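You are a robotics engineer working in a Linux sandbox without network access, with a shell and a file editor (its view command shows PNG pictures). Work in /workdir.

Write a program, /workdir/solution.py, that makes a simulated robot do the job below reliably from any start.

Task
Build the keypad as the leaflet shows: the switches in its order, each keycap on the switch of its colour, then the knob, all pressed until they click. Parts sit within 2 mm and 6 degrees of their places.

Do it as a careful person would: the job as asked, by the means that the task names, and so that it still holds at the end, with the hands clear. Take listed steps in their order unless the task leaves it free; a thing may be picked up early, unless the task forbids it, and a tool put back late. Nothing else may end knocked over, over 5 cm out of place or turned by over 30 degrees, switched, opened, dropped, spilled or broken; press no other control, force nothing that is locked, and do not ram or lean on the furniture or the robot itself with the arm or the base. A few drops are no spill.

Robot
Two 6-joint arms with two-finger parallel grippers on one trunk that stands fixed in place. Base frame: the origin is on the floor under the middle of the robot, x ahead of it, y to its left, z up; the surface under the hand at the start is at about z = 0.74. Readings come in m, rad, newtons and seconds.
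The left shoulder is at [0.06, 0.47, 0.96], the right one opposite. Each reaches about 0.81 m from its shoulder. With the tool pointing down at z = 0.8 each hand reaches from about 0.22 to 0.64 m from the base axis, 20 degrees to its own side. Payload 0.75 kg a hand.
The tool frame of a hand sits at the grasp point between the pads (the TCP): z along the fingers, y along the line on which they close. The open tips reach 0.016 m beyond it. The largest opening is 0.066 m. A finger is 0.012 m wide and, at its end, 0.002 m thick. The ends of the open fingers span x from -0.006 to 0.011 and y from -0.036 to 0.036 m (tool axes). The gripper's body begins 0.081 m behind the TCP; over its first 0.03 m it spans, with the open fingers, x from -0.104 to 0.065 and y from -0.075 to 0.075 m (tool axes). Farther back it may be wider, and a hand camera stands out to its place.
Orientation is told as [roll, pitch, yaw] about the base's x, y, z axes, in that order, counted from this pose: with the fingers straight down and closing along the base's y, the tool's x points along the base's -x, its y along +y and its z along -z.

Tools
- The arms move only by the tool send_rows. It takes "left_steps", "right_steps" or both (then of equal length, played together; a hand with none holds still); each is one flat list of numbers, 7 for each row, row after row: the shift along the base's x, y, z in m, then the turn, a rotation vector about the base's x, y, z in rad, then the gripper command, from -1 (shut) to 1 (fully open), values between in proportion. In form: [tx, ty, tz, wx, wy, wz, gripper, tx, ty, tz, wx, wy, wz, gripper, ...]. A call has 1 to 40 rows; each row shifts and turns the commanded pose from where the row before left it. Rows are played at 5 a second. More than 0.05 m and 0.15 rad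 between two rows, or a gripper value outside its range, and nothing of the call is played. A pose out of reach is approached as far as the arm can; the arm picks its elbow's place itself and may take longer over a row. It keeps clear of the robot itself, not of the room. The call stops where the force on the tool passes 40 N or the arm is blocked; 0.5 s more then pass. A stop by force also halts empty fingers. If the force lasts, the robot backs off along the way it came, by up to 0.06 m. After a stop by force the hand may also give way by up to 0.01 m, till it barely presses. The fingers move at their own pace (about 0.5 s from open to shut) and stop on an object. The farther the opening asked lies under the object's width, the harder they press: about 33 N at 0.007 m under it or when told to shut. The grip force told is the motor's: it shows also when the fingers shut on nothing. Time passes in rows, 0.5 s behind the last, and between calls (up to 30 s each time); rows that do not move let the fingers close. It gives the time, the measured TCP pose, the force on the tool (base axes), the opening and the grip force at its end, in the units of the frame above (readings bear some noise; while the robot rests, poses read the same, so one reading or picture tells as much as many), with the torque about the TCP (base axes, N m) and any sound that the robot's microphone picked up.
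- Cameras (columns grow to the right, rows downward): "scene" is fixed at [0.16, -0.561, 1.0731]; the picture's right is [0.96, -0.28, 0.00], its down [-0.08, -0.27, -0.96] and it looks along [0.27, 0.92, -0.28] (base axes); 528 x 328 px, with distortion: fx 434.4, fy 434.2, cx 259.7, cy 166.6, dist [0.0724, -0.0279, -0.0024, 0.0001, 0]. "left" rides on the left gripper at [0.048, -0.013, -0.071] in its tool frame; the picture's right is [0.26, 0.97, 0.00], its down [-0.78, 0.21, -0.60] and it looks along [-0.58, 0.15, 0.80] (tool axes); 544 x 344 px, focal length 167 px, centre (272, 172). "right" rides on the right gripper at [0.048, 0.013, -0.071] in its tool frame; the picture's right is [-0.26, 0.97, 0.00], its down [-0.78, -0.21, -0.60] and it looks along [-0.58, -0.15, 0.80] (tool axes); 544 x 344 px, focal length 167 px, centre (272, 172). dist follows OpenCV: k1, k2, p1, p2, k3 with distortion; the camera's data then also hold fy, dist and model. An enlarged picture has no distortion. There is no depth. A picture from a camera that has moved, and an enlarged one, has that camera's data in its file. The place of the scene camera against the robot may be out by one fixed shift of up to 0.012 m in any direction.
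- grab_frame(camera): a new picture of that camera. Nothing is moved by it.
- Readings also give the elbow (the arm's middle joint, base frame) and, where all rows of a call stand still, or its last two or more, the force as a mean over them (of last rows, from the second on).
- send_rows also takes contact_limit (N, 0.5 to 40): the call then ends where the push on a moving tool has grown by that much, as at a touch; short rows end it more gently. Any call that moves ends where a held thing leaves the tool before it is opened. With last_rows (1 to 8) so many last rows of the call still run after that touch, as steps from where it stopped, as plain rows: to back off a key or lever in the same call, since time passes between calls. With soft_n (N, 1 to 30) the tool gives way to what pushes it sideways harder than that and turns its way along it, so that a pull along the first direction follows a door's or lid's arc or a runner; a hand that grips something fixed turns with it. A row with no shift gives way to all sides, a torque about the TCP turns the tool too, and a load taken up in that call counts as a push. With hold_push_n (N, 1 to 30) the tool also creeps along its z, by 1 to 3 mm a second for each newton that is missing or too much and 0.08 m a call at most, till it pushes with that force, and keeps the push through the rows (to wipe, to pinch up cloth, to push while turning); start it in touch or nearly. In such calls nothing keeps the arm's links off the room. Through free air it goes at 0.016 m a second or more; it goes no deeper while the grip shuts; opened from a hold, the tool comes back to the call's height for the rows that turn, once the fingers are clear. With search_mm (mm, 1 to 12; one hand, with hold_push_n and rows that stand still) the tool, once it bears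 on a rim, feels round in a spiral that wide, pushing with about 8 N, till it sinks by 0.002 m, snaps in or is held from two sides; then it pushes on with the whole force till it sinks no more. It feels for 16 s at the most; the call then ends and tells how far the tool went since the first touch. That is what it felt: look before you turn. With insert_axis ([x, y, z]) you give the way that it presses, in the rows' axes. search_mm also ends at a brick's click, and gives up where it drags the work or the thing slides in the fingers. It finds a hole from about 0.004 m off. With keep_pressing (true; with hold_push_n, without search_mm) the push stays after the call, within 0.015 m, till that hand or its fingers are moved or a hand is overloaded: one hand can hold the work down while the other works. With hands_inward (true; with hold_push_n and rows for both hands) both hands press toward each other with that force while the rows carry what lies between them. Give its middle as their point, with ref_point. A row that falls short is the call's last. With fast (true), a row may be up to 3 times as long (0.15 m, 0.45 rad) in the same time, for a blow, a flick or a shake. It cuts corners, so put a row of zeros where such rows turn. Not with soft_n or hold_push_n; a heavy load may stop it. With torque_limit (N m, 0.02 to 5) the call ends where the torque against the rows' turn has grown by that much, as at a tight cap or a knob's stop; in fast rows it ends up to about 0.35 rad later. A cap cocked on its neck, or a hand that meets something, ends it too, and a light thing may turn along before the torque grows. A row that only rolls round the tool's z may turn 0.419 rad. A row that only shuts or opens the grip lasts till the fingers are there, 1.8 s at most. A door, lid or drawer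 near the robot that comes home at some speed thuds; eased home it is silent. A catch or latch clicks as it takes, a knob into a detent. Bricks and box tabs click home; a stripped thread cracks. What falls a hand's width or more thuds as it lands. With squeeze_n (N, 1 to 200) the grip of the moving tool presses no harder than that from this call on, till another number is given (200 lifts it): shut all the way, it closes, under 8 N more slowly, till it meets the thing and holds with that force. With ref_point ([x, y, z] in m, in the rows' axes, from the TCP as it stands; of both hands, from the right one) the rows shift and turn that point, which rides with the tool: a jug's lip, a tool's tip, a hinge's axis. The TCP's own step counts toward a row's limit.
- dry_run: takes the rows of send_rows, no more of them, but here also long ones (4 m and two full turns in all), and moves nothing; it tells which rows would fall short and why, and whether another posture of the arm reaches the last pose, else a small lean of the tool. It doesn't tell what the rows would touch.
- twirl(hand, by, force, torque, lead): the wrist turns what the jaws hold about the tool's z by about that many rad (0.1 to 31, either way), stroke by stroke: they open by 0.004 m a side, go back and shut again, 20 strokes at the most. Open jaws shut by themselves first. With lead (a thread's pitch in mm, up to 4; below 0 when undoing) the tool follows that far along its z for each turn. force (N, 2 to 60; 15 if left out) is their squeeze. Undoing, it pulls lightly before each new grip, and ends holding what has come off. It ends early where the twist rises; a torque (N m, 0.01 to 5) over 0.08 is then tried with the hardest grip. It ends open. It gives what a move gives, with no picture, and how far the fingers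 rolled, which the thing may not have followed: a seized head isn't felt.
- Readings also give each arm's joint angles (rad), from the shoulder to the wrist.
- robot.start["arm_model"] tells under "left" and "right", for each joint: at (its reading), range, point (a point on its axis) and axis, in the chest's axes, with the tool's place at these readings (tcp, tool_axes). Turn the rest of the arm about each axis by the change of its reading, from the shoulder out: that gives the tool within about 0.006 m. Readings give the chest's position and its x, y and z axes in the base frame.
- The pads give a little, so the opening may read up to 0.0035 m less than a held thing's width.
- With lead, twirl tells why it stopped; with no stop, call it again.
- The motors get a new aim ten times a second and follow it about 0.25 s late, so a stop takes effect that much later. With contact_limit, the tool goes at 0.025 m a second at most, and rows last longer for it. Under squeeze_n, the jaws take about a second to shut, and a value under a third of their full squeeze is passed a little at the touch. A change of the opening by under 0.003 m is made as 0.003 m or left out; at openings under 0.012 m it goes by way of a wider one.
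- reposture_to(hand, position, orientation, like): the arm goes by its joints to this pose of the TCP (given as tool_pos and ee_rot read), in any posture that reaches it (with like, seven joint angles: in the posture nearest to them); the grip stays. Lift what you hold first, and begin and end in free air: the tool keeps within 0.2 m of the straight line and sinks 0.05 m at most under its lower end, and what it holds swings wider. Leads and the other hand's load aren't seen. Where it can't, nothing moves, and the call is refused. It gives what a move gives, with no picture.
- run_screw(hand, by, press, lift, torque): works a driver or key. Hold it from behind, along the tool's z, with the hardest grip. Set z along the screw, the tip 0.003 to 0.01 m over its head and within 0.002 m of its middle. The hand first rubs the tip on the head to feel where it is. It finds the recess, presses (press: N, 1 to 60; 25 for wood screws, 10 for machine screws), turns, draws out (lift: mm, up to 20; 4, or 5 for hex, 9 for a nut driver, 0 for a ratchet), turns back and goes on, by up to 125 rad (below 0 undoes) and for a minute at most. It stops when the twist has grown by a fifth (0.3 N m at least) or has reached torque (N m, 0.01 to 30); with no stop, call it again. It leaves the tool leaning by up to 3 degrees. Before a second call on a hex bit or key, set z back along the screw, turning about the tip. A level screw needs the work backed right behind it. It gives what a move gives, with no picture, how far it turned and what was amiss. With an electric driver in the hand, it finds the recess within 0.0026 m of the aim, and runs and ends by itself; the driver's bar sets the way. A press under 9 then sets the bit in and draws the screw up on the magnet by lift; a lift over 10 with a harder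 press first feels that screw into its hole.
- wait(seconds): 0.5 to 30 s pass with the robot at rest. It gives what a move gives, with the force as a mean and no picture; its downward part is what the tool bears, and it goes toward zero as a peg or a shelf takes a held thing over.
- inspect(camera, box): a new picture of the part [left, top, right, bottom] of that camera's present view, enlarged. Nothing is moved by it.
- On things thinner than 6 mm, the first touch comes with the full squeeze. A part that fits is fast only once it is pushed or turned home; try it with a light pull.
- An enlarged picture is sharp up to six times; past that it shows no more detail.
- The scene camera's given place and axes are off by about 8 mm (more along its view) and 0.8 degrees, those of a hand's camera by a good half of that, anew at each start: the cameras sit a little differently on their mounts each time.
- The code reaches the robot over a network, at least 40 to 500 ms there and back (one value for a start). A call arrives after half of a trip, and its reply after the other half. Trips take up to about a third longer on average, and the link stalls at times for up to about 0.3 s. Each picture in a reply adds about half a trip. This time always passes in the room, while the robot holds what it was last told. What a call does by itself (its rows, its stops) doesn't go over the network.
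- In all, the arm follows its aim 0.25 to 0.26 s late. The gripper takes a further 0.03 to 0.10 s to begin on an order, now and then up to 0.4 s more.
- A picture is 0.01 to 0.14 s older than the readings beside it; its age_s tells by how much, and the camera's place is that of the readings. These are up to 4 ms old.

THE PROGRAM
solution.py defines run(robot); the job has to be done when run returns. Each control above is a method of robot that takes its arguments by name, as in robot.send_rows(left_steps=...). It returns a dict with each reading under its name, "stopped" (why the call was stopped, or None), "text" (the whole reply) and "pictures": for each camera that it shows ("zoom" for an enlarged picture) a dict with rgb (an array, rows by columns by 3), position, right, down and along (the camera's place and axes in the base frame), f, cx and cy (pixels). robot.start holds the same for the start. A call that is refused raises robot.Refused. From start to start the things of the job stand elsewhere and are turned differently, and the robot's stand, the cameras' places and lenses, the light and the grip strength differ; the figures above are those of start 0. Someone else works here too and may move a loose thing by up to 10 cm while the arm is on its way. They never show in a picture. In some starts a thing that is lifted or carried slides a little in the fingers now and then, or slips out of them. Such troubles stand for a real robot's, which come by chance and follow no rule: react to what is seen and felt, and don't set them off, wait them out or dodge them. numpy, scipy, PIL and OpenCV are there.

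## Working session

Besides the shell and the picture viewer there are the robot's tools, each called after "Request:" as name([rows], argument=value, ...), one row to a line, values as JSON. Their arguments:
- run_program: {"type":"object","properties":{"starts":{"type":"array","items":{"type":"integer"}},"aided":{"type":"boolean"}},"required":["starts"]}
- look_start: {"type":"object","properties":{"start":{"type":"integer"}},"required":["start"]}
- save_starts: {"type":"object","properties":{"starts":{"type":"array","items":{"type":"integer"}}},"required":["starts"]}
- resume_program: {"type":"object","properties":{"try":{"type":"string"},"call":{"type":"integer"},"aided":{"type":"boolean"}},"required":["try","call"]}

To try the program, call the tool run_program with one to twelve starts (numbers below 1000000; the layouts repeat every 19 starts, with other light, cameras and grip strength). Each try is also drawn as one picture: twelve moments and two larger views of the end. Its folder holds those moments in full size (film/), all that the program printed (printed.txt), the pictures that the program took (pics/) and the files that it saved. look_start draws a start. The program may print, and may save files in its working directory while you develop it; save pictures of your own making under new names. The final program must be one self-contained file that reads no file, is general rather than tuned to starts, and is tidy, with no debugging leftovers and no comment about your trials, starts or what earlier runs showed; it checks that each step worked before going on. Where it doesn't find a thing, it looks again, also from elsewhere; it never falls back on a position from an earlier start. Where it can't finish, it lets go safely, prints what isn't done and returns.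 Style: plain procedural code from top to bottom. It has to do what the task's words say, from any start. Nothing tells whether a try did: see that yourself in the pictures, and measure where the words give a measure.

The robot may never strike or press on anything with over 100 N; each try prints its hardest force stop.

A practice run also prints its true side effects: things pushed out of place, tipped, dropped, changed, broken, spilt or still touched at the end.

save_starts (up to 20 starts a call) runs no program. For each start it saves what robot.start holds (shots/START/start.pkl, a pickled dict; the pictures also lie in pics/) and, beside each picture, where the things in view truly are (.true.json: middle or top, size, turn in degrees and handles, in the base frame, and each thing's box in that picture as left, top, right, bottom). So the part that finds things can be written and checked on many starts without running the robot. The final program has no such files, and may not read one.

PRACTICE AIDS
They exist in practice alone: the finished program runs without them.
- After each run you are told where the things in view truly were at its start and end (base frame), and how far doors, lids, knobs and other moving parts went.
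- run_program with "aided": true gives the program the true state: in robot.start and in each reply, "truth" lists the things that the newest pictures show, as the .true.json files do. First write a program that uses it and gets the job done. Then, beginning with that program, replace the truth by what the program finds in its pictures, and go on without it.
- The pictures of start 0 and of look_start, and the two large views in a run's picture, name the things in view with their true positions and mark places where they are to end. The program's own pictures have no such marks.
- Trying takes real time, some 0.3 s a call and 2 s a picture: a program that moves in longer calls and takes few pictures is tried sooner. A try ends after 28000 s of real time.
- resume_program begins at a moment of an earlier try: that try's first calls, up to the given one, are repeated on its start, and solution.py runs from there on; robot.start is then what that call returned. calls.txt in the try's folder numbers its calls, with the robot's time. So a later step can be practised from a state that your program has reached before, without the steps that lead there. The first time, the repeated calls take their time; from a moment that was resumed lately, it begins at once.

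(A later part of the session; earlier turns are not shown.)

```bash
cd /workdir && cat src/g_plan.py src/h_search.py
```

```text
# ---------------------------------------------------------------- reach, room and routes

TRAVEL = TABLE + 0.065
BODY = np.array([[90, 0, 128, 40], [-52, 15, 97, 24], [-52, -15, 97, 24], [0, 60, 112, 36], [0, -60, 112, 36],
                 [0, 0, 125, 50], [0, 0, 190, 56]]) * MM
LEANS = (0, 0.13, -0.13, 0.26, -0.26, 0.39, -0.39, 0.52, -0.52, 0.65, 0.78, 0.87)
SEAT_LEANS = LEANS[:5]
WIDEST, SPARE = 66 * MM, 12 * MM
GRIP_HEIGHT = {"switch": -0.2 * MM, "cap": 1 * MM, "knob": 5 * MM}


def hand_balls(opening):
    """The hand as balls (middle and radius); those of its body include a margin."""
    fingers = [[x, side * (opening / 2 / MM + 2 + 0.43 * z), z, 0] for z in (0, 6, 12, 20, 30, 45, 70)
               for side in (-1, 1) for x in (-5 - 0.2 * z, 0, 5 + 0.34 * z)]
    return np.vstack([BODY, np.array(fingers) * MM])


def box_distance(points, low, high):
    beyond = np.maximum(np.array(low) - points, points - np.array(high))
    return np.linalg.norm(beyond.clip(min=0), axis=1) + beyond.max(axis=1).clip(max=0)


def case_distance(case, points):
    return box_distance(apply(inv(case), points), (-0.076, -0.028, -1), (0.076, 0.024, 0))


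def clearance(world, pose, balls):
    """The least distance from the hand to table, trunk, leaflet, case and all parts but the one at its tips."""
    points = apply(pose, balls[:, :3])
    distances = [np.where(balls[:, 3] > 0, points[:, 2] - TABLE, 1), box_distance(points, (-1, -0.6, 0), (0.164, 0.6, 0.87))]
    if world["leaflet"] is not None:
        to_board = box_distance(apply(inv(world["leaflet"] @ BOARD), points), (-0.24, -0.1, -0.2), (0.24, 0.3, 0.025))
        distances.append(np.where(points[:, 2] > TABLE + 0.04, to_board, 1))
    if world["case"] is not None:
        distances += [case_distance(world["case"], points),
                      box_distance(apply(inv(world["case"]), points), (-0.064, -0.01, -1), (0.06, 0.01, 0.019))]
    for _, place in world["spots"]:
        if np.linalg.norm((place - pose[:3, 3])[:2]) > 0.016:
            distances.append(np.maximum(np.linalg.norm((points - place)[:, :2], axis=1) - 0.012, points[:, 2] - TABLE - 0.016))
    return (np.min(distances, axis=0) - balls[:, 3]).min()


def stretch(arm, pose):
    """The distance from shoulder to wrist."""
    return np.linalg.norm(apply(as_read(arm, pose) @ inv(arm["hand"]), arm["points"][4]) - arm["points"][1])


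def posture(arm, pose):
    """Joint angles for a pose, with the elbow up and the wrist well bent; None where there are none."""
    if stretch(arm, pose) > 0.594:
        return None
    joints = arm["zero"].copy()
    joints[0] += np.cross(outward(arm, arm["hand"]), outward(arm, pose)) @ arm["axes"][0]
    joints[5] += wrapped(yaw_of(pose) - yaw_of(forward(arm, joints)[0])) * arm["axes"][5][2]
    joints, reached = solve(arm, as_read(arm, pose), joints)
    joints = wrapped(joints)
    inside = ((joints > arm["range"][:, 0] + 0.015) & (joints < arm["range"][:, 1] - 0.015)).all()
    return joints if reached and inside and joints[4] > 0.3 else None


def effort(world, arm, pose, balls):
    """How awkward a pose is; infinite where it is out of reach or something is in the way."""
    room = clearance(world, pose, balls)
    joints = posture(arm, pose) if room > -0.006 and stretch(arm, pose) < 0.59 else None
    if joints is None or abs(joints[5]) > 2.9:
        return np.inf
    overhang = np.linalg.norm((apply(pose, BODY[0, :3]) - world["case"][:3, 3])[:2])
    failures = sum(np.linalg.norm(gap(pose, other) * [4, 4, 4, 1, 1, 1]) < 0.11 for other in world["failed"])
    return (np.linalg.norm(tilt_of(pose)) + 0.4 * failures + 15 * max(0, stretch(arm, pose) - 0.568) + 50 * max(0, 0.008 - room)
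            + 6 * max(0, joints[1] + 0.08 - arm["range"][1, 1])
            + 3 * max(0, overhang - 0.3) + 0.02 * abs(joints[5] - arm["joints"][5]) + 0.2 * max(0, 0.7 - joints[4]))


def raised(arm, pose, height):
    """A pose lifted to a height, or as near to it as the arm reaches."""
    while pose[2, 3] < height - 0.001 and stretch(arm, shifted(pose, 0.01 * UP)) < max(0.585, stretch(arm, pose)):
        pose = shifted(pose, min(0.01, height - pose[2, 3]) * UP)
    return pose


def route(arm, goal, height):
    """Poses up to a height, across by the joints' shortest way, and down to the goal; None where that is out of reach."""
    start = hand(arm)
    first, last = raised(arm, start, height), raised(arm, goal, height)
    a, b = solve(arm, as_read(arm, first), arm["joints"])[0], posture(arm, last)
    if b is None:
        return None
    count = int((np.abs(b - a) / [0.06, 0.07, 0.11, 0.11, 0.11, 0.12]).max()) + 1
    across = []
    for share in np.arange(1, count + 1) / count:
        pose = corrected(arm, forward(arm, a + (b - a) * share)[0])
        level = first[2, 3] + (last[2, 3] - first[2, 3]) * share
        across.append(raised(arm, shifted(pose, min(0, level - pose[2, 3]) * UP), level))
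    return upward(start, first[2, 3] - start[2, 3]), across, line(last, goal)


def travel(world, arm, goal, lowest=TRAVEL):
    """Goes to a pose by the lowest route that is clear."""
    balls = hand_balls(arm["opening"] or arm["width"])
    for height in lowest + np.array([0, 0.03, 0.06, 0.1, 0.15, 0.24]):
        legs = route(arm, goal, height)
        if legs and min(clearance(world, pose, balls) for pose in legs[1]) > 0:
            log("  travel", arm["name"], round(height - TABLE, 3), [len(leg) for leg in legs])  #dev
            return sweep(arm, sum(legs, []))
    log("  NO ROUTE", arm["name"], goal[:3, 3])  #dev
    return False


def grip_on(kind, lean):
    """The hand's pose in a part's axes. It leans about its closing line, a positive lean lowering the camera."""
    corner = 5.1 * MM * abs(np.sin(lean))
    height = max(GRIP_HEIGHT[kind] + min(corner, MM), TABLE - RESTS_AT[kind] + MM + corner)
    return frame(turn([0, -lean, 0]), [4 * MM * np.sin(lean), 0, height])


def easiest(world, arm, pose, turns, grip, balls):
    """Of a part's pose turned by equal steps, the one that is best held with this grip, after its effort."""
    poses = [pose @ spin(2 * np.pi * step / turns) for step in range(turns)]
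    return min(((effort(world, arm, pose @ grip, balls), pose) for pose in poses), key=lambda option: option[0])


def span(kind, grip):
    """The width of a part along the closing line."""
    return WIDTH[kind] * (1 if kind == "knob" else np.abs(grip[:2, 1]).sum())


def plan_pick(world, arm, part, lean, askew):
    """The best grip with this lean, after its effort. With askew, closing fingers may have to turn the part square."""
    options = []
    for twist in np.radians(range(0, 360, 15 if askew or part["kind"] == "knob" else 90)):
        grip = spin(twist) @ grip_on(part["kind"], lean)
        width = span(part["kind"], grip)
        cost = effort(world, arm, part["pose"] @ grip, hand_balls(width + SPARE))
        options.append((cost + width / WIDTH[part["kind"]] - 1, grip))
    return min(options, key=lambda option: option[0])


def plan_seat(world, arm, kind, place, grip):
    """The fingers close across the row, for there is no room between the keys."""
    cost, pose = easiest(world, arm, world["case"] @ seat_of(kind, place), 12 if kind == "knob" else 2, grip, BODY)
    return cost, inv(world["case"]) @ pose


def plan_aside(world, arm, part):
    """A pose for the held part on free wood, well within the main arm's reach. It may stand tilted, to drop flat."""
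    table = ~grown(~grown(world["table"], 4), 22)
    places = np.c_[GRID[::8, ::8][table[::8, ::8]], np.zeros(table[::8, ::8].sum())] + RESTS_AT[part["kind"]] * UP
    reach = np.linalg.norm((places - world["main"]["points"][0])[:, :2], axis=1)
    costs = np.linalg.norm((places - hand(arm)[:3, 3])[:, :2], axis=1) + 5 * (reach - 0.53).clip(min=0)
    grip, balls = inv(part["in hand"]), hand_balls(WIDTH[part["kind"]] + SPARE)
    options = []
    for index in np.argsort(costs):
        others = [np.linalg.norm((place - places[index])[:2]) for _, place in world["spots"]]
        if min(others, default=1) > 0.045 and is_apart(world, places[index]):
            for tilt in (0, 0.2, 0.4):
                tip = frame(turn([0, np.sign(-grip[0, 2]) * tilt, 0]), [0, 0, WIDTH[part["kind"]] / 2 * np.sin(tilt)])
                cost, pose = easiest(world, arm, frame(None, places[index]), 12, tip @ grip, balls)
                options.append((cost + 1.3 * tilt + 3 * costs[index], pose @ tip))
            if sum(np.isfinite(option[0]) for option in options) > 8 or len(options) > 150:
                break
    cost, pose = min(options, key=lambda option: option[0], default=(np.inf, None))
    return pose if np.isfinite(cost) else None


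def is_apart(world, place):
    """Whether a place leaves the hand room from case, leaflet and trunk."""
    point = np.array([place])
    return (case_distance(world["case"], point)[0] > 0.04 and place[0] > 0.26
            and box_distance(apply(inv(world["leaflet"]), point), (-0.21, 0, -1), (0.21, 0.2, 1))[0] > 0.08)


def plan_shift(world):
    """A short slide of the case, past the loose parts, after which the main hand reaches every seat well."""
    table = ~grown(~grown(world["table"], 20), 32)
    places = np.array([place for _, place in world["spots"]]).reshape(-1, 3)
    steps = np.arange(-14, 15) * 0.01
    options = []
    for shift in (np.array([x, y, 0]) for x in steps for y in steps):
        gaps = np.array([case_distance(shifted(world["case"], shift * share), places) for share in np.linspace(0, 1, 12)])
        if all(table[cell_of(end + shift)] for end in apply(world["case"], box(70, 0, 0))):
            options.append((4 * np.linalg.norm(shift) + 20 * (gaps[0].clip(max=0.025) - gaps.min(axis=0)).clip(min=0).sum(), shift))
    best = (np.inf, None)
    for cost, shift in sorted(options, key=lambda option: option[0]):
        moved = {**world, "case": shifted(world["case"], shift)}
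        if cost < best[0]:
            cost += max(min(plan_seat(moved, world["main"], kind, place, grip_on(kind, lean))[0] for lean in SEAT_LEANS)
                        for kind, place in (("switch", 0), ("switch", 4), ("knob", 0)))
            best = min(best, (cost, shift), key=lambda option: option[0])
    return best[1]


# ---------------------------------------------------------------- searching the table

def park(world, arm):
    side = np.sign(arm["points"][0, 1])
    goal = spin(0, [0.26, 0.32 * side, 1.05])
    return np.linalg.norm(gap(hand(arm), goal)) < 0.06 or travel(world, arm, goal, TRAVEL if world["order"] else 1.03)


def make_room(world, arm):
    return all(park(world, other) for other in world["arms"] if other is not arm)


def visit(world, arm, point):
    """Points the fingers at a place from a little way off, leaning as far as reach and room demand."""
    out = outward(arm, frame(None, point))
    poses = [spin(np.arctan2(out[1], out[0]) + yaw, point) @ frame(turn([0, -lean, 0])) @ frame(None, 0.15 * UP)
             for lean in (0, 0.2, 0.4, 0.6) for yaw in (0, 0.7, -0.7)]
    if not arm["held"]:
        arm["opening"] = WIDEST if arm["calibrated"] else 0.04
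    for pose in poses:
        if stretch(arm, pose) < 0.575 and posture(arm, pose) is not None and clearance(world, pose, hand_balls(WIDEST)) > 0.02:
            if not (make_room(world, arm) and travel(world, arm, pose)):
                return False
            if arm["calibrated"] or calibrate(arm):
                return True
    log("  NO VIEW", arm["name"], point)  #dev
    return False


def scan(world, arm, zoom=1.6):
    """Takes a wide picture of what the fingers point at, and renews what is known of the table there."""
    pic = look(arm, apply(hand(arm), -0.2 * UP), zoom)
    masks = colour_masks(pic)
    view = top_view(pic, eye(arm), masks, TABLE + 0.008)
    shown = blur(view["wood"], 10) > 0.6
    world["table"] |= view["wood"]
    fresh = find_spots(view)
    world["spots"] = fresh + [(colour, place) for colour, place in world["spots"] if not shown[cell_of(place)]
                              and not any(hue == colour and np.linalg.norm(place - new) < 0.03 for hue, new in fresh)]
    log_scan(arm, pic, view, fresh, world)  #dev
    return pic, eye(arm), masks


def read_leaflet(world, arm, guess):
    """Reads the order of the colours from the leaflet's view from above, starting at the end away from the knob."""
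    pic = look(arm, apply(guess @ BOARD, PRINTED_KEYS[3]), 3)
    guesses = [(SHAPES["leaflet"], guess)]
    _, seen, quality = best_fit(arm, [pic], guesses, 0.012, [0.02] * 3 + [0.03] * 3)
    masks, order = colour_masks(pic), []
    for key in PRINTED_KEYS:
        u, v = project(pic, apply(seen @ BOARD, np.vstack([circle(3, 0), circle(6, 0)]) + key)).round().astype(int).T
        shares = {name: masks[name][v.clip(0, len(pic["rgb"]) - 1), u.clip(0, pic["rgb"].shape[1] - 1)].mean() for name in VIVID + ("white",)}
        order += [name for name, share in shares.items() if share > 0.5]
    log("  leaflet", order)  #dev
    if quality > 0.6 and len(set(order)) == 5:
        pose = eye(arm) @ seen
        world["leaflet"], world["order"] = spin(yaw_of(pose), [*pose[:2, 3], TABLE]), order
        log_leaflet(world)  #dev


def look_around(world, shift):
    """Scans the table with both hands from high up, reads the leaflet if need be, and gives where the case may be."""
    cases = []
    for arm in world["arms"]:
        side = np.sign(arm["points"][0, 1])
        if not arm["held"]:
            arm["opening"] = WIDEST
        for pitch in np.array([-0.27, 0, 0.27, 0.54]) + 0.08 * shift:
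            pose = spin(-0.3 * side, [0.27, (0.16 + 0.07 * shift) * side, 1.26]) @ frame(turn([0, -pitch, 0])) @ frame(None, -0.216 * UP)
            if make_room(world, arm) and travel(world, arm, pose, TRAVEL if world["order"] else 1.03):
                scanned = scan(world, arm, 1.3)
                cases.append(find_case(*scanned))
                if not world["order"]:
                    score, guess = find_leaflet(*scanned)
                    if score > 0.3:
                        read_leaflet(world, arm, guess)
    return [pose for score, pose in sorted(cases, key=lambda found: -found[0])[:2] if score > 0.25]


def locate_case(world, near):
    """Looks for the whole keypad from above, round a place, with the arm that is nearer to it."""
    arm = min(world["arms"], key=lambda arm: radius(arm, near) - holding(arm))
    for _ in range(3):
        if not visit(world, arm, near[:3, 3]):
            return False
        score, found = find_case(*scan(world, arm))
        if score < 0.2:
            return False
        if np.linalg.norm(gap(near, found)[:3]) < 0.03:
            shape, pics = keypad_shape(world["seated"]), [look(arm, found[:3, 3], 2.2)]
            guesses = [(shape, found @ spin(end + yaw)) for end in (0, np.pi) for yaw in (-0.1, -0.05, 0, 0.05, 0.1)]
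            seen = best_fit(arm, pics, guesses, 0.009, [0.01] * 3 + [0.04] * 3)[1]
            _, seen, quality = best_fit(arm, pics, [(shape, eye(arm) @ seen)], 0.003, [0.01] * 3 + [0.04] * 3)
            if quality > 0.6:
                world["case"], world["main"] = stand(arm, "case", seen), arm
                return True
        near = found
    return False


def find_keypad(world):
    """Finds the case where it was or else anywhere, and on the first call the leaflet too."""
    if world["case"] is not None and locate_case(world, world["case"]):
        return True
    for shift in range(3):
        places = look_around(world, shift)
        if world["order"] and any(locate_case(world, place) for place in places):
            return True
    return False


def identify(arm, colour, place):
    """Tells from a close picture what lies at a spot and how. Gives the part, or None."""
    options = [("knob", 0)] if colour == "black" else [(kind, yaw) for kind in ("switch", "cap") for yaw in np.arange(5) * np.pi / 10]
    guesses = [(SHAPES[kind], spin(yaw, [*place[:2], RESTS_AT[kind]])) for kind, yaw in options]
    index, seen, quality = best_fit(arm, [look(arm, place + 0.007 * UP, 6)], guesses, 0.005, [0.005] * 3 + [0.02, 0.02, 0.3])
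    kind = options[index][0]
    if quality < 0.5 or abs((eye(arm) @ seen)[2, 3] - RESTS_AT[kind]) > 0.018:
        return None
    return {"kind": kind, "colour": colour, "pose": stand(arm, kind, seen)}


def locate(world, kind, colour, second_choice):
    """Looks at one spot of the colour after another till it finds the part. Gives the arm that saw it, and the part."""
    for shift in range(3):
        visited = []
        for _ in range(6):
            places = [place for hue, place in world["spots"] if hue == colour
                      and np.linalg.norm(place - world["case"][:3, 3]) < 0.5
                      and all(np.linalg.norm(place - other) > 0.025 for other in visited)]
            if not places:
                break
            place = min(places, key=lambda place: np.linalg.norm(place - world["case"][:3, 3]))
            arm = sorted(world["arms"], key=lambda arm: max(radius(arm, frame(None, place)), 0.58) + 0.05 * (arm is not world["main"]))[second_choice]
            visited.append(place)
            if not visit(world, arm, place):
                continue
            scan(world, arm)
            for hue, spot in world["spots"]:
                if hue == colour and np.linalg.norm(spot - place) < 0.05:
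                    visited.append(spot)
                    part = identify(arm, colour, spot)
                    if part and part["kind"] == kind:
                        log_part(part)  #dev
                        return arm, part
        if shift < 2:
            look_around(world, shift + 1)
    return None, None
```

```bash
cd /workdir && cat src/i_job.py; cat build.py; cat dev.py
```

```text
# ---------------------------------------------------------------- handling the parts

MEETS = {"switch": 5 * MM, "cap": 2.5 * MM, "knob": 11.5 * MM}
LIGHT, FIRM = 14, 35


def pick(world, arm, part, grip):
    """Takes a part off the table, looking at it twice on the way down."""
    arm["opening"] = span(part["kind"], grip) + SPARE
    choose_slant(arm, part["pose"])
    if not (travel(world, arm, above(arm, part["pose"] @ grip, 0.062)) and run_in(arm, part["pose"] @ grip, 0.048)
            and sight_part(arm, part, 0.012)):
        return False
    for _ in range(3):
        if not (run_in(arm, part["pose"] @ grip, 0.018) and sight_part(arm, part, 0.003)):
            return False
        arrived = creep_to(arm, part["pose"] @ grip, (0.01, 0.005, 0))
        squared = part["pose"] @ spin(yaw_of(grip))
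        miss = squared[:3, :3].T @ gap(part["pose"] @ grip, hand(arm))[:3]
        log("  before grip", miss * 1000, arm["force"])  #dev
        if arrived and (np.abs(miss) < np.array([2.5, 4, 1.3]) * MM).all():
            break
        rise(arm, 0.025)
    else:
        world["failed"].append(part["pose"] @ grip)
        return False
    part["in hand"] = inv(grip) @ spin(yaw_of(grip)) @ frame(None, -miss * [1, 0, 1])
    world["spots"] = [spot for spot in world["spots"] if np.linalg.norm((spot[1] - part["pose"][:3, 3])[:2]) > 0.016]
    arm["held"], arm["clicked"] = part, False
    set_opening(arm, 0)
    return holding(arm) and rise(arm, 0.03) and holding(arm)


def let_go(arm):
    arm["held"] = None
    set_opening(arm, arm["width"] + SPARE)
    rise(arm, 0.028)


def set_aside(world, arm):
    """Puts the held part down on a free spot. Where the fingers are empty, it notes where to search for the part."""
    part = arm["held"]
    pose = plan_aside(world, arm, part) if holding(arm) else None
    if pose is not None:
        goal = pose @ inv(part["in hand"])
        log("  aside", goal[:3, 3] * 1000, np.degrees(tilt_of(goal)), np.degrees(tilt_of(pose)))  #dev
        choose_slant(arm, goal)
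        if travel(world, arm, above(arm, goal, 0.055)) and holding(arm) and run_in(arm, goal, 0.04):
            if run_in(arm, goal, 0.018) and holding(arm) and creep_to(arm, goal, (0.008,)):
                lower(arm, 0.02)
    elif holding(arm):
        lower(arm, hand(arm)[2, 3] - TABLE)
    world["spots"].append((part["colour"], np.append(hand(arm)[:2, 3], TABLE)))
    let_go(arm)


def meeting_pose(world, part, seat):
    """The hand's pose at which the held part comes to its seat's rim."""
    return shifted(world["case"] @ seat @ inv(part["in hand"]), MEETS[part["kind"]] * UP)


def is_in(off):
    return off[2] < 3.2 * MM and np.linalg.norm(off[:2]) < 2.5 * MM


def insert(world, arm, seat, drift):
    """Brings the held part down onto its seat, aiming against the drift, and presses. Gives how far off it came down."""
    part, kind = arm["held"], arm["held"]["kind"]
    for _ in range(3):
        goal = shifted(meeting_pose(world, part, seat), -drift)
        if not (run_in(arm, goal, 0.015) and creep_to(arm, goal, (0.01, 0.005))
                and sight_keypad(arm, world, seat, 0) and sight_held(arm)):
            return None
        goal = shifted(meeting_pose(world, part, seat), -drift)
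        miss = gap(hand(arm), above(arm, goal, hand(arm)[2, 3] - goal[2, 3]))
        log("  aim miss", fmt(miss))  #dev
        if np.linalg.norm(miss[:2]) < 1.3 * MM and np.linalg.norm(miss[3:]) < 0.025:
            break
    creep_to(arm, goal, (0,))
    log("  at rim", fmt(offset(world["case"] @ seat, hand(arm) @ part["in hand"])), arm["force"])  #dev
    lower(arm, MEETS[kind] + 0.002)
    off = gap(world["case"] @ seat, hand(arm) @ part["in hand"])
    log("  lowered", fmt(offset(world["case"] @ seat, hand(arm) @ part["in hand"])), arm["force"])  #dev
    if not holding(arm):
        return None
    press(arm, FIRM if is_in(off) and kind != "switch" else LIGHT, goal[2, 3] - MEETS[kind] - 2 * MM)
    log("  INSERT", kind, arm["clicked"], fmt(offset(world["case"] @ seat, hand(arm) @ part["in hand"])))  #dev
    return off[:3]


def bring(world, arm, place):
    """Carries the held part to the keypad and tries till it is in. Gives its seat, or None."""
    part, missed = arm["held"], np.zeros(3)
    for _ in range(6):
        cost, seat = plan_seat(world, arm, part["kind"], place, inv(part["in hand"]))
        if not (np.isfinite(cost) and holding(arm)):
            return None
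        goal = meeting_pose(world, part, seat)
        choose_slant(arm, goal, -world["case"][:3, 0])
        if not (travel(world, arm, above(arm, goal, 0.042)) and holding(arm) and run_in(arm, goal, 0.028) and sight_held(arm)):
            continue
        if apply(seat @ inv(part["in hand"]), box(7, 0, 0))[:, 2].min() < -2.7 * MM:
            log("  TOO DEEP")  #dev
            return None
        if not sight_keypad(arm, world, seat, 0.008):
            if not find_keypad(world):
                return None
            continue
        off = insert(world, arm, seat, (1.3 * MM * arm["slant"] + 0.4 * MM * outward(arm, goal) + missed) * [1, 1, 0])
        if off is not None:
            if arm["clicked"] or is_in(gap(world["case"] @ seat, hand(arm) @ part["in hand"])):
                return seat
            missed = np.clip(missed + 0.35 * off, -MM, MM)
    world["failed"].append(world["case"] @ seat @ inv(part["in hand"]))
    return None


def push_home(world, arm, kind, seat, height):
    """Presses with the shut fingertips on a part that stands a height over its seat, in the attitude that the hand has."""
    home = frame(hand(arm)[:3, :3], apply(world["case"] @ seat, TOP[kind] * UP))
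    goal = shifted(home, (height + 2 * MM) * UP)
    set_opening(arm, 0)
    for _ in range(3):
        if run_in(arm, goal, 0.015) and creep_to(arm, goal, (0.01, 0.005, 0)) and np.linalg.norm(gap(hand(arm), goal)[:2]) < 1.8 * MM:
            log("  push from", fmt(offset(world["case"] @ seat, hand(arm))))  #dev
            lower(arm, height + 0.005)
            press(arm, FIRM, home[2, 3] - 4 * MM)
            break
    log("  PUSH", arm["clicked"], fmt(offset(world["case"] @ seat, hand(arm))))  #dev
    rise(arm, 0.018)
    set_opening(arm, WIDTH[kind] + SPARE)


def settle(world, arm, kind, seat):
    """Checks that a part that was let go sits on its seat, and pushes it home if it has not clicked yet."""
    for _ in range(4):
        lifted = shifted(seat, (0 if arm["clicked"] else PROUD) * UP)
        off = sight_seated(arm, world, kind, seat) if sight_keypad(arm, world, seat, 0.004, [(kind, lifted)]) else None
        if arm["clicked"]:
            return True
        if off is None or np.linalg.norm(off[:2]) > 3 * MM:
            return False
        push_home(world, arm, kind, seat, max(off[2], PROUD))
    return arm["clicked"]


def shift_case(world):
    """Takes the case by its sides and moves it to where its seats are easy to reach."""
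    arm, shift, balls = world["main"], plan_shift(world), hand_balls(WIDEST)
    if shift is None:
        return
    grips = [spin(yaw, np.array([x, -2, -9]) * MM) @ frame(turn([0, -lean, 0]) @ turn([roll, 0, 0]))
             for x in (0, -20, 20, -40, 40, -60, 60) for yaw in (0, np.pi) for lean in LEANS for roll in (0, 0.1, -0.1, 0.2, -0.2)]
    costs = [max(effort(world, arm, world["case"] @ grip, balls),
                 effort({**world, "case": shifted(world["case"], shift)}, arm, shifted(world["case"], shift) @ grip, balls))
             + 3 * abs(grip[0, 3]) + abs(grip[2, 1]) for grip in grips]
    grip = grips[np.argmin(costs)]
    log("SHIFT", shift, round(min(costs), 2), fmt(offset(np.eye(4), grip)))  #dev
    if not (np.isfinite(min(costs)) and make_room(world, arm)):
        return
    arm["opening"], arm["clicked"] = WIDEST, False
    choose_slant(arm, world["case"] @ grip)
    arm["slant"] *= [0.6, 0.6, 1]
    if (travel(world, arm, above(arm, world["case"] @ grip, 0.055)) and run_in(arm, world["case"] @ grip, 0.04)
            and sight_keypad(arm, world, frame(None, grip[:3, 3] * [1, 0, 0]), 0.008) and run_in(arm, world["case"] @ grip, 0.022)
            and creep_to(arm, world["case"] @ grip, (0.015, 0.007, 0)) and set_opening(arm, 0) and arm["width"] > 0.04):
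        start = hand(arm)
        goal = shifted(start, shift)
        if sweep(arm, upward(start, 0.008) + line(shifted(start, 0.008 * UP), above(arm, goal, 0.015), 0.008)):
            run_in(arm, goal, 0.003)
        lower(arm, 0.012)
        world["case"] = shifted(world["case"], gap(start, hand(arm))[:3] * [1, 1, 0])
    let_go(arm)
    find_keypad(world)


def install(world, kind, colour, place):
    """Gets one part into its place. One that is too far for that is first brought nearer, by either arm."""
    second_choice, shifts = False, 0
    for _ in range(12):
        seats = {lean: plan_seat(world, world["main"], kind, place, grip_on(kind, lean))[0] for lean in SEAT_LEANS}
        if min(seats.values()) > 0.5 and shifts < 3:
            shift_case(world)
            shifts += 1
            continue
        log("LOCATE", colour, kind)  #dev
        arm, part = locate(world, kind, colour, second_choice)
        if part is None:
            return False
        picks = {lean: plan_pick(world, arm, part, lean, False) for lean in seats}
        lean = min(seats, key=lambda lean: picks[lean][0] + seats[lean])
        at_once = arm is world["main"] and picks[lean][0] + seats[lean] < 1
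        cost, grip = picks[lean] if at_once else min((plan_pick(world, arm, part, lean, True) for lean in LEANS), key=lambda option: option[0])
        log("PICK", arm["name"], "direct" if at_once else "relay", "lean", round(np.linalg.norm(tilt_of(grip)), 2), "twist", round(np.degrees(yaw_of(grip))), "cost", round(cost, 2), round(seats[lean], 2), "radius", round(radius(arm, part["pose"]), 3))  #dev
        second_choice = not np.isfinite(cost) and not second_choice
        if not np.isfinite(cost):
            continue
        picked = pick(world, arm, part, grip)
        seat = bring(world, arm, place) if picked and at_once else None
        if seat is not None:
            let_go(arm)
            if settle(world, arm, kind, seat):
                world["seated"].append((kind, seat_of(kind, place)))
                return True
        elif arm["held"]:
            log("ASIDE", picked, holding(arm))  #dev
            set_aside(world, arm)
    return False


def run(robot):
    arms = [new_arm(robot, name) for name in ("left", "right")]
    world = {"arms": arms, "main": None, "case": None, "leaflet": None, "order": None, "seated": [], "spots": [], "failed": [],
             "table": np.zeros(GRID.shape[:2], bool)}
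    log_truth(robot.start)  #dev
    if find_keypad(world):
        steps = [(kind, colour, place) for kind in ("switch", "cap") for place, colour in enumerate(world["order"])]
        steps.append(("knob", "black", 0))
        while steps and install(world, *steps[0]):
            steps.pop(0)
            log("DONE", len(world["seated"]))  #dev
        print("Not done: " + ", ".join(f"{colour} {kind}" for kind, colour, _ in steps) if steps else "The keypad is built.")
    else:
        print("Nothing is done: the leaflet or the case was not found.")
    for arm in sorted(arms, key=lambda arm: hand(arm)[2, 3]):
        park(world, arm)
import sys,glob,re
# usage: build.py [final | extra.py]   -> solution.py (and whole.py for offline import)
arg=sys.argv[1] if len(sys.argv)>1 else ''
s=''.join(open(f).read() for f in sorted(glob.glob('/workdir/src/*.py')))
dev=s.replace('from dev import *  #dev',"import sys; sys.path.insert(0,'/workdir')\nfrom dev import *")
open('/workdir/whole.py','w').write(dev)
if arg=='final': out=''.join(l for l in s.splitlines(True) if not l.rstrip().endswith('#dev'))
else: out=dev+(open(arg).read() if arg else '')
open('/workdir/solution.py','w').write(out.rstrip()+'\n')
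import numpy as np, cv2, pickle, sys
np.set_printoptions(precision=2,suppress=True,linewidth=250)
__all__=['log','fmt','log_move','show','log_truth','TRUTH','dump','restore','keep','log_scan','log_leaflet','log_part']
OUT=[]; N=[0]; TRUTH={}; G={}
def g(): 
    f=sys._getframe(2); return f.f_globals
def log(*a):
    if not OUT: OUT.append(open('dev.txt','w'))
    print(*a,file=OUT[0],flush=True)
def fmt(e): return np.r_[e[:3]*1000,np.degrees(e[3:])].round(2)
def log_truth(r):
    for t in r.get('truth') or []: TRUTH[t['name']]=t
def log_move(arm,aims,r):
    S=g(); h=arm['name']; log_truth(r)
    extra=[l for l in r['text'].split('\n') if not l.startswith(('left_','right_','time','chest','left joints','right joints','stops so'))]
    log(f"      {sys._getframe(2).f_code.co_name}<{sys._getframe(3).f_code.co_name} {h[0]} t{r['time']:.1f}",'at',(S['hand'](arm)[:3,3]*1000).round(1),'lag',fmt(S['gap'](aims[-1],arm['read'])),'F',arm['force'],'w',round(arm['width']*1000,1),*(['!!',extra] if extra else []))
def overlay(S,pic,shape,pose,k=1):
    im=cv2.resize(pic['rgb'][:,:,::-1],None,fx=k,fy=k,interpolation=cv2.INTER_CUBIC)
    for a,b in S['visible'](pic,shape,pose)[1]:
        a,b=a*.8+b*.2,a*.2+b*.8
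        cv2.line(im,tuple(((a+.5)*k*16-8).astype(int)),tuple(((b+.5)*k*16-8).astype(int)),(255,0,255),1,cv2.LINE_AA,4)
    return im
def show(pics,shape,pose,name):
    S=g(); N[0]+=1
    if not OUT: log()
    log(f'     [{N[0]:03d}]')
    for i,pic in enumerate(pics): cv2.imwrite(f'{N[0]:03d}_{name}{i or ""}.jpg',overlay(S,pic,shape,pose),[cv2.IMWRITE_JPEG_QUALITY,90])
    L=sys._getframe(1).f_locals; arm=L.get('arm'); U=sys._getframe(2).f_locals
    with open('fits.pkl','ab') as f:
        pickle.dump(dict(n=N[0],name=name,pose=pose,quality=L['fits'][L['index']][1] if 'index' in L else L.get('quality'),pics=[{**{k:v for k,v in p.items() if k not in('smooth','rgb')},'png':cv2.imencode('.png',p['rgb'])[1]} for p in pics],
            arm=arm and {k:v for k,v in arm.items() if k in('read','mount','tilt','lift','width','name')},kind=U.get('kind') or (U.get('part') or {}).get('kind') or (U['options'][L['index']][0] if 'options' in U else None),colour=U.get('colour') or (U.get('part') or {}).get('colour'),guess=L.get('guesses') and S['inv'](S['eye'](arm))@L['guesses'][L['index']][1],seated=list((U.get('world') or {}).get('seated',[]))+list(U.get('extra',[]))),f)
def keep(name,obj): pickle.dump(obj,open(name+'.pkl','wb'))
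def strip(o):
    if isinstance(o,dict) and 'arms' in o:
        return {**o,'arms':[{k:v for k,v in a.items() if k!='robot'} for a in o['arms']]}
    return o
def dump(world,name='state'): pickle.dump(strip(world),open(name+'.pkl','wb'))
def restore(robot,run,name='state'):
    w=pickle.load(open(f'/workdir/runs/{run}/{name}.pkl','rb'))
    for a in w['arms']: a['robot']=robot
    return w

COL=dict(shown=(120,0,120),wood=(90,140,180),floor=(20,50,90),neutral=(128,128,128),green=(0,200,0),red=(0,0,255),blue=(255,60,0),yellow=(0,230,255),white=(255,255,255),black=(30,30,30))
def log_scan(arm,pic,view,fresh,world):
    S=g(); N[0]+=1
    log(f'  scan [{N[0]:03d}]',arm['name'],' '.join(f'{c}({p[0]*1000:.0f},{p[1]*1000:.0f})' for c,p in fresh),'| all',len(world['spots']))
    im=np.zeros(view['wood'].shape+(3,),np.uint8)
    for k,c in COL.items(): im[view[k]>0]=c
    for c,q in fresh: cv2.circle(im,S['cell_of'](q)[::-1],12,(255,0,255),1)
    cv2.imwrite(f'{N[0]:03d}_scan.jpg',np.vstack([pic['rgb'][:,:,::-1],cv2.resize(im[::-1,::-1],(544,362))]))
    with open('fits.pkl','ab') as f:
        pickle.dump(dict(n=N[0],name='scan',eye=S['eye'](arm),kind=None,case=world['case'],leaflet=world['leaflet'],seated=list(world['seated']),pics=[{**{k:v for k,v in pic.items() if k not in('smooth','rgb')},'png':cv2.imencode('.png',pic['rgb'])[1]}]),f)
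def log_leaflet(world):
    S=g(); P=world['leaflet']; log('  LEAFLET centre',S['apply'](P,[0,.0965,0])[:2]*1000,round(np.degrees(S['yaw_of'](P)),1))
def log_part(part):
    S=g(); P=part['pose']; log('  PART',part['colour'],part['kind'],P[:2,3]*1000,round(np.degrees(S['yaw_of'](P))%90))
```

```bash
cd /workdir && sed -n 355,400p runs/028_start266/dev.txt | cut -c1-260; echo ------; grep -n "NO " runs/028_start261/dev.txt
```

```text
      set_opening<pick l t262.9 at [385.6 214.  743.9] lag [-4.03  0.38  1.44 -0.31  0.64 -0.35] F [-3.13  2.04  2.03] w 14.4
      sweep<rise l t264.9 at [384.8 215.  773. ] lag [-6.99  3.05 -7.8   0.17  1.37 -0.21] F [ 2.  -2.3 -3.8] w 14.4
  travel left 0.065 [6, 4, 1]
      sweep<travel l t268.2 at [383.2 107.5 801.8] lag [-0.55  4.17 -1.36 -0.17  1.23  0.46] F [-4.4   4.87  1.18] w 14.4
      sweep<run_in l t269.9 at [387.9 105.2 792.3] lag [-4.01  0.61  0.08 -0.37  1.04 -0.21] F [-2.5  1.9  1.6] w 14.4
  fit sight_held [0.71 0.5  0.71 0.71] vs guess [-0.33  2.1   4.35  1.08  0.04  0.32] tilt [ 0.9  0.7 -0. ] -0.5
     [068]
  held [-0.11  0.18  0.96 -0.13  1.07  0.31] width 0.0144
  fit sight_keypad [0.89 0.89 0.88] vs guess [-0.07 -0.81  0.55 -0.45  0.28  0.06] tilt [ 0.9  0.7 -0. ] -0.5
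     [069]
  fit sight_keypad [0.77 0.71] vs guess [ 0.04  0.03 -0.4   0.12 -0.03 -0.07] tilt [ 0.9  0.7 -0. ] -0.5
     [070]
      sweep<run_in l t272.8 at [390.5 109.1 778.4] lag [-4.27  3.64  0.45  0.05  1.32 -0.15] F [-4.9  4.7  1.8] w 14.4
      creep<<genexpr> l t274.1 at [392.8 107.  771.8] lag [-4.5   4.41 -0.83  0.12  1.43 -0.04] F [-5.2  4.8  1. ] w 14.4
      creep<<genexpr> l t275.3 at [393.9 106.  768.1] lag [-5.4   4.26 -0.81  0.12  1.43 -0.04] F [-5.2  4.8  1.8] w 14.4
  fit sight_keypad [0.84] vs guess [ 0.07  0.29  0.04 -0.06 -0.    0.02] tilt [ 1.3  0.4 -0. ] -1.1
     [071]
  fit sight_held [0.61 0.46 0.61 0.61] vs guess [-0.21  1.08  2.03  0.45  0.02  0.1 ] tilt [ 1.4  0.4 -0. ] -1.2
     [072]
  held [-0.06  0.2   0.78 -0.2   1.51  0.41] width 0.0144
  aim miss [ 0.9   0.12  0.   -0.98 -0.31 -0.34]
      creep<<genexpr> l t277.5 at [397.4 105.5 762.6] lag [-4.38  3.65 -1.55 -0.01  1.22 -0.2 ] F [-4.2  4.6  1.5] w 14.4
  at rim [ 0.66  0.18  4.39 -0.37  0.74  0.18] [-4.2  4.6  1.5]
      creep<lower l t278.6 at [398.1 104.6 762.1] lag [-4.11  2.82  0.45 -0.2   1.12 -0.2 ] F [-3.3  3.5  5. ] w 14.4
      creep<lower l t279.6 at [398.2 104.6 762. ] lag [-4.36  2.83  2.85 -0.2   1.12 -0.2 ] F [-7.3  7.8  7. ] w 14.4
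  lowered [ 1.44  0.98  3.78 -0.25  0.57  0.19] [-7.3  7.8  7. ]
      press<insert l t280.7 at [398.2 104.6 762. ] lag [-2.18  0.28  7.73 -0.84  0.9  -0.17] F [-7.6  6.7 11.8] w 14.4
      press<insert l t282.0 at [397.6 105.3 759.5] lag [-1.11 -1.06  9.15 -0.99  0.68 -0.15] F [ 3.6 -3.3  3.6] w 14.4 !! ['stopped in row 2 (left hand): the force on the tool passed its limit at 40 N (the readings are from after the stop); the commanded pose 
  INSERT switch False [ 0.84  0.33  1.29 -0.65  0.74  0.18]
      set_opening<let_go l t283.2 at [397.4 105.1 759.7] lag [-0.19 -0.18  0.2   0.06 -0.01 -0.11] F [ 0.52 -0.51  0.76] w 26.4
      sweep<rise l t285.3 at [396.  107.2 788.3] lag [ -3.85   4.11 -11.12   1.01   0.97  -0.39] F [ 0.4 -0.1 -2.9] w 26.4
  fit sight_keypad [0.86] vs guess [ 0.3  -0.02  0.24 -0.06  0.05  0.19] tilt [ 1.4  0.4 -0. ] -1.2
     [073]
  fit sight_seated [0.74 0.73] vs guess [ 0.03  0.16  1.53  0.8   0.1  -0.47] tilt [ 1.5  0.4 -0. ] -1.4
     [074]
  seated switch [-0.16  0.01  1.53 -0.17  0.78 -0.47]
      set_opening<push_home l t287.4 at [396.7 106.5 788.9] lag [ -3.1    3.44 -10.33   0.76   0.76   0.02] F [ 1.79 -1.41 -2.97] w 0.0
      sweep<run_in l t289.1 at [390.7 104.  787.3] lag [-3.17 -1.33  1.2   0.27  0.31 -0.28] F [-4.4  4.8  1.2] w 0.0
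      creep<<genexpr> l t290.4 at [394.4 105.4 783.9] lag [-3.12 -2.27  2.55  0.03  0.16 -0.33] F [-3.5  3.4  1.1] w 0.0
      creep<<genexpr> l t291.6 at [396.6 105.7 779.8] lag [-2.57 -2.91  4.8  -0.17 -0.05 -0.33] F [-2.8  1.7  1.9] w 0.0
      creep<<genexpr> l t292.9 at [398.7 106.7 771.6] lag [-1.69 -2.47  3.85 -0.17 -0.05 -0.33] F [-1.9  1.8  1.7] w 0.0
  push from [-0.51  0.84 12.58 -0.32 -0.49 -1.17]
      creep<lower l t294.0 at [398.7 106.7 770.7] lag [-2.05 -2.46  5.45 -0.17 -0.05 -0.33] F [-3.   2.6  4. ] w 0.0
      creep<lower l t295.0 at [399.2 106.4 770.4] lag [-1.92 -2.68  7.64 -0.27  0.02 -0.33] F [-6.5  5.   7.5] w 0.0
      press<push_home l t296.1 at [400.3 106.3 770.2] lag [ 1.2  -5.26 12.33 -0.96 -0.64 -0.29] F [-3.8  1.6 10.8] w 0.0
      press<push_home l t297.2 at [398.7 106.7 769.5] lag [ 1.71 -7.29 16.52 -1.49 -0.87 -0.32] F [-5.1  3.1 12.8] w 0.0 !! ['heard: snap']
------
452:  NO VIEW left [0.85 0.32 0.74]
```

```bash
cd /workdir && ls runs/028_start266 | grep -v jpg | head; cat runs/028_start266/printed.txt; grep -h -i "hardest" -r runs/02[5-8]_*/ --include=*.txt | head; sed -n 382p runs/028_start266/dev.txt; sed -n 440,470p runs/028_start261/dev.txt | cut -c1-220
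```

```text
calls.txt
dev.txt
film
film.png
fits.pkl
pics
printed.txt
solution.py
The keypad is built.
      press<insert l t282.0 at [397.6 105.3 759.5] lag [-1.11 -1.06  9.15 -0.99  0.68 -0.15] F [ 3.6 -3.3  3.6] w 14.4 !! ['stopped in row 2 (left hand): the force on the tool passed its limit at 40 N (the readings are from after the stop); the commanded pose is now the measured one']
  fit sight_keypad [0.87] vs guess [ 0.05 -0.06 -0.09 -0.01 -0.27  0.07] tilt [-2.4 -0.3  0. ] 0.9
     [079]
  fit sight_seated [0.86 0.86] vs guess [-0.02  0.14 -1.95  0.33 -0.12  0.05] tilt [-2.4  0.   0. ] 1.0
     [080]
  seated switch [-0.14  0.05  0.05  0.25  0.25  0.05]
DONE 4
LOCATE yellow switch
  travel left 0.065 [5, 6, 1]
      sweep<travel l t297.4 at [402.7 285.6 893.3] lag [ 0.   -0.19 -4.33 -0.29  0.48 -0.62] F [ 4.85 -2.52 -0.63] w 66.1
  scan [081] left green(445,363) yellow(396,291) white(322,196) black(355,330) | all 8
  fit identify [0.25 0.26 0.21 0.26 0.37 0.29 0.32 0.33 0.3  0.8 ] vs guess [ 0.05 -0.58  1.13 -0.3   0.28 -0.83] tilt [-2.4  0.   0. ] 1.0
     [082]
  NO VIEW left [0.85 0.32 0.74]
  travel left 0.065 [0, 6, 1]
      sweep<travel l t300.1 at [ 237.   240.7 1051.2] lag [ 6.59  2.11 -2.33  0.79  0.42  0.06] F [-0.28  0.93 -2.55] w 66.1
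  scan [083] left green(453,361) red(311,343) blue(251,381) yellow(405,287) white(331,190) black(365,326) | all 7
  find_case 0.9 [428. 156.] 116
  travel left 0.065 [0, 3, 1]
      sweep<travel l t303.7 at [ 281.9  221.5 1045.3] lag [ 2.44 -2.5   0.8   0.44  0.03 -0.07] F [ 3.77 -3.5   2.3 ] w 66.1
  scan [084] left green(454,364) red(313,346) blue(253,383) yellow(407,289) white(250,-69) white(333,192) black(366,329) | all 8
  find_case 0.92 [430. 158.] 116
  travel left 0.065 [0, 2, 1]
      sweep<travel l t307.1 at [ 339.2  209.7 1053.3] lag [-2.97 -1.26 -0.82  0.21  0.18 -0.59] F [ 1.91 -2.51  2.04] w 66.1
  scan [085] left green(454,367) yellow(407,292) black(366,331) | all 8
  find_case 0.95 [430. 160.] 116
  travel left 0.065 [0, 2, 1]
      sweep<travel l t310.7 at [ 392.2  193.2 1082.3] lag [-0.82  0.38 -3.9   0.65  0.2  -0.75] F [-2.93  2.74 -2.34] w 66.1
  scan [086] left  | all 8
  find_case 0.09 [526.  30.] 96
  travel left 0.065 [0, 5, 1]
      sweep<travel l t315.0 at [ 260.6  319.  1054.8] lag [ 3.3  -3.36  1.06  0.08 -0.62 -0.55] F [ 3.18 -2.41  2.04] w 66.1
```

```bash
cd /workdir && grep -c "passed its limit" runs/02[2-8]_*/dev.txt | grep -v ":0"; grep -h "passed its limit" runs/02[2-8]_*/dev.txt | cut -c1-200; grep -h -i "slip\|left the tool\|leaves the\|thud" runs/0*/dev.txt | cut -c1-300 | head -20
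```

```text
runs/027_start232/dev.txt:1
runs/028_start266/dev.txt:1
      press<push_home l t555.8 at [267.4  -2.7 778. ] lag [ 12.1  -15.05  43.65  -4.85  -1.54   0.3 ] F [-1.8  0.4  0. ] w 0.0 !! ['stopped in row 2 (left hand): the force on the tool passed its limit
      press<insert l t282.0 at [397.6 105.3 759.5] lag [-1.11 -1.06  9.15 -0.99  0.68 -0.15] F [ 3.6 -3.3  3.6] w 14.4 !! ['stopped in row 2 (left hand): the force on the tool passed its limit at 40 N
      sweep<rise l t18.8 at [440.9 291.4 799.5] lag [-6.7   2.83 -9.    1.42  0.89 -0.29] F [ 2.8 -0.5  0.1] w 0.0 !! ['stopped in row 9 (left hand): the held thing left the tool; the commanded pose is now the measured one']
```

```bash
cd /workdir && grep -l "left the tool" runs/0*/dev.txt runs/0*/printed.txt runs/0*/calls.txt 2>/dev/null; for f in $(grep -l "left the tool" runs/0*/dev.txt); do grep -B8 -A6 "left the tool" $f | cut -c1-200; done; grep -h "heard" runs/02[5-8]*/dev.txt | sed 's/.*!!//' | sort | uniq -c
```

```text
runs/018_start0/dev.txt
      creep<creep_to l t13.7 at [438.  290.9 748.8] lag [-6.7   1.62  1.68  0.79 -0.14  0.11] F [-5.2  1.8  2.8] w 29.1
  creep 0.0015 [-0.22 -0.23  0.66] [0.35 0.18 0.83] [-5.2  1.8  2.8]
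      creep<creep_to l t14.7 at [439.2 290.5 746.8] lag [-6.29  1.    1.85  0.68 -0.19  0.05] F [-4.6  1.4  2.7] w 29.1
  creep 0 [ 0.64 -0.38  0.16] [0.24 0.13 0.77] [-4.6  1.4  2.7]
      set_opening<pick l t15.9 at [440.4 290.  746.8] lag [-5.12  0.45  1.86  0.51 -0.08 -0.01] F [-5.31  1.6   1.79] w 14.4
before grip [-0.14  0.72 -1.97 -0.27 -0.03 -0.77]
  held switch 0.86 [ 0.04  0.17 -2.08 -0.12 -0.11  0.06] width 0.0144
     [004]
      sweep<rise l t18.8 at [440.9 291.4 799.5] lag [-6.7   2.83 -9.    1.42  0.89 -0.29] F [ 2.8 -0.5  0.1] w 0.0 !! ['stopped in row 9 (left hand): the held thing left the tool; the commanded pose i
      sweep<run_in l t22.2 at [387.3 169.4 784.6] lag [-3.05  1.87  0.11  1.56  0.21 -0.41] F [-3.9  4.   1.3] w 0.0
  run-in miss [-4.78  2.42 -8.95  1.97  1.03 -0.63]
  sight case 0.76 vs guess [-1.91 -3.24  0.53 -0.31  0.57 -0.99] tilt [ 0.9  0.7 -0. ] -0.5
     [005]
      sweep<run_in l t24.1 at [395.9 163.7 781.7] lag [-2.62  1.52  0.34  1.33 -0.08 -0.18] F [-4.1  4.1  1.9] w 0.0
  run-in miss [ 0.29 -0.4   0.08 -0.25 -0.27  0.26]
     11  ['head pan, tilt: [0.14, 0.953]', 'heard: snap']
    281  ['heard: snap']
```

```bash
cd /workdir && cat rep.py; cat key.sh; cat show.sh; cat fitlib.py; cat tmp/collect.py; cat ed.py
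```

```text
import sys,glob,re,numpy as np
num=lambda s:np.array([float(x) for x in re.findall(r'-?\d+\.?\d*',s)])
for f in sorted(sum([glob.glob(f'runs/{r}*/dev.txt') for r in sys.argv[1:]],[])):
    L=open(f).read().split('\n'); c=lambda s:sum(s in l for l in L)
    low={}
    for l in L:
        if l.startswith('  fit '):
            n=l.split()[1]; q=num(l.split('vs guess')[0]).max()
            if q<{'sight_part':.45,'sight_held':.4,'sight_seated':.4,'locate_case':.6}.get(n,0): low[n]=low.get(n,0)+1
    odd=[(i+1,l.split('!!')[1][:60]) for i,l in enumerate(L) if '!!' in l and "['heard: snap']" not in l]
    F=max(num(l.split(' F ')[1].split(']')[0])[2] for l in L if ' F [' in l)
    print(f[5:17],'ins',c('INSERT sw'),c('INSERT cap'),c('INSERT kn'),'push',c('PUSH True'),c('PUSH False'),'loc',c('LOCATE'),'relay',c(' relay'),'aside',c('ASIDE True True'),'LOST',c('ASIDE')-c('ASIDE True True'),'deep',c('TOO DEEP'),'no',c('  NO '),'case',c('fit locate_case')//2,'shift',c('SHIFT'),'Fmax',F,low,*odd[:4])
#!/bin/bash
grep  'LOCATE\|SHIFT\|PART\|PICK\|INSERT\|PUSH\|ASIDE\|aside\|DONE\|NO \|TOO \|!!' runs/$1*/dev.txt | grep -v "heard: snap'\]" | cut -c1-${2:-170}
#!/bin/bash
# show.sh run pattern...  : tile the overlay pictures
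d=$(ls -d runs/${1}* | tail -1); shift; f=""; for p in "$@"; do f="$f $(ls $d/${p}*.jpg)"; done; python3 tile.py tmp/t.png ${COLS:-3} ${SC:-1.0} $f
import pickle,cv2,numpy as np,glob
import whole as S, dev
def load(r):
    f=open(glob.glob(f'/workdir/runs/{r}*/fits.pkl')[0],'rb'); o=[]
    while True:
        try: x=pickle.load(f)
        except EOFError: return o
        o.append(x)
def ready(x):
    for p in x['pics']:
        if 'rgb' not in p:
            p['rgb']=cv2.imdecode(p['png'],1); p['smooth']=cv2.GaussianBlur(p['rgb'].astype(np.float32),(0,0),.7)
    return x['pics']
import sys; sys.path.insert(0,'/workdir')
from fitlib import *
import collections
X=collections.defaultdict(list)
for pat in sys.argv[1:]:
  for d in sorted(glob.glob(f'runs/{pat}*/fits.pkl')):
    r=d.split('/')[1]
    for x in load(r): x['run']=r; X[x['name']].append(x)
for k,v in X.items(): pickle.dump(v,open(f'tmp/all_{k}.pkl','wb')); print(k,len(v))
def sub(p,a,b):
    s=open(p).read(); assert s.count(a)==1,(p,a,s.count(a)); open(p,'w').write(s.replace(a,b))
def cut(p,a,b,new):
    s=open(p).read(); i=s.index(a); j=s.index(b,i) if b else len(s); open(p,'w').write(s[:i]+new+s[j:])
A,B,C,D,E_,F,G,H,I=['/workdir/src/'+n+'.py' for n in 'a_geometry b_shapes c_fit d_arm e_look f_find g_plan h_search i_job'.split()]
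```

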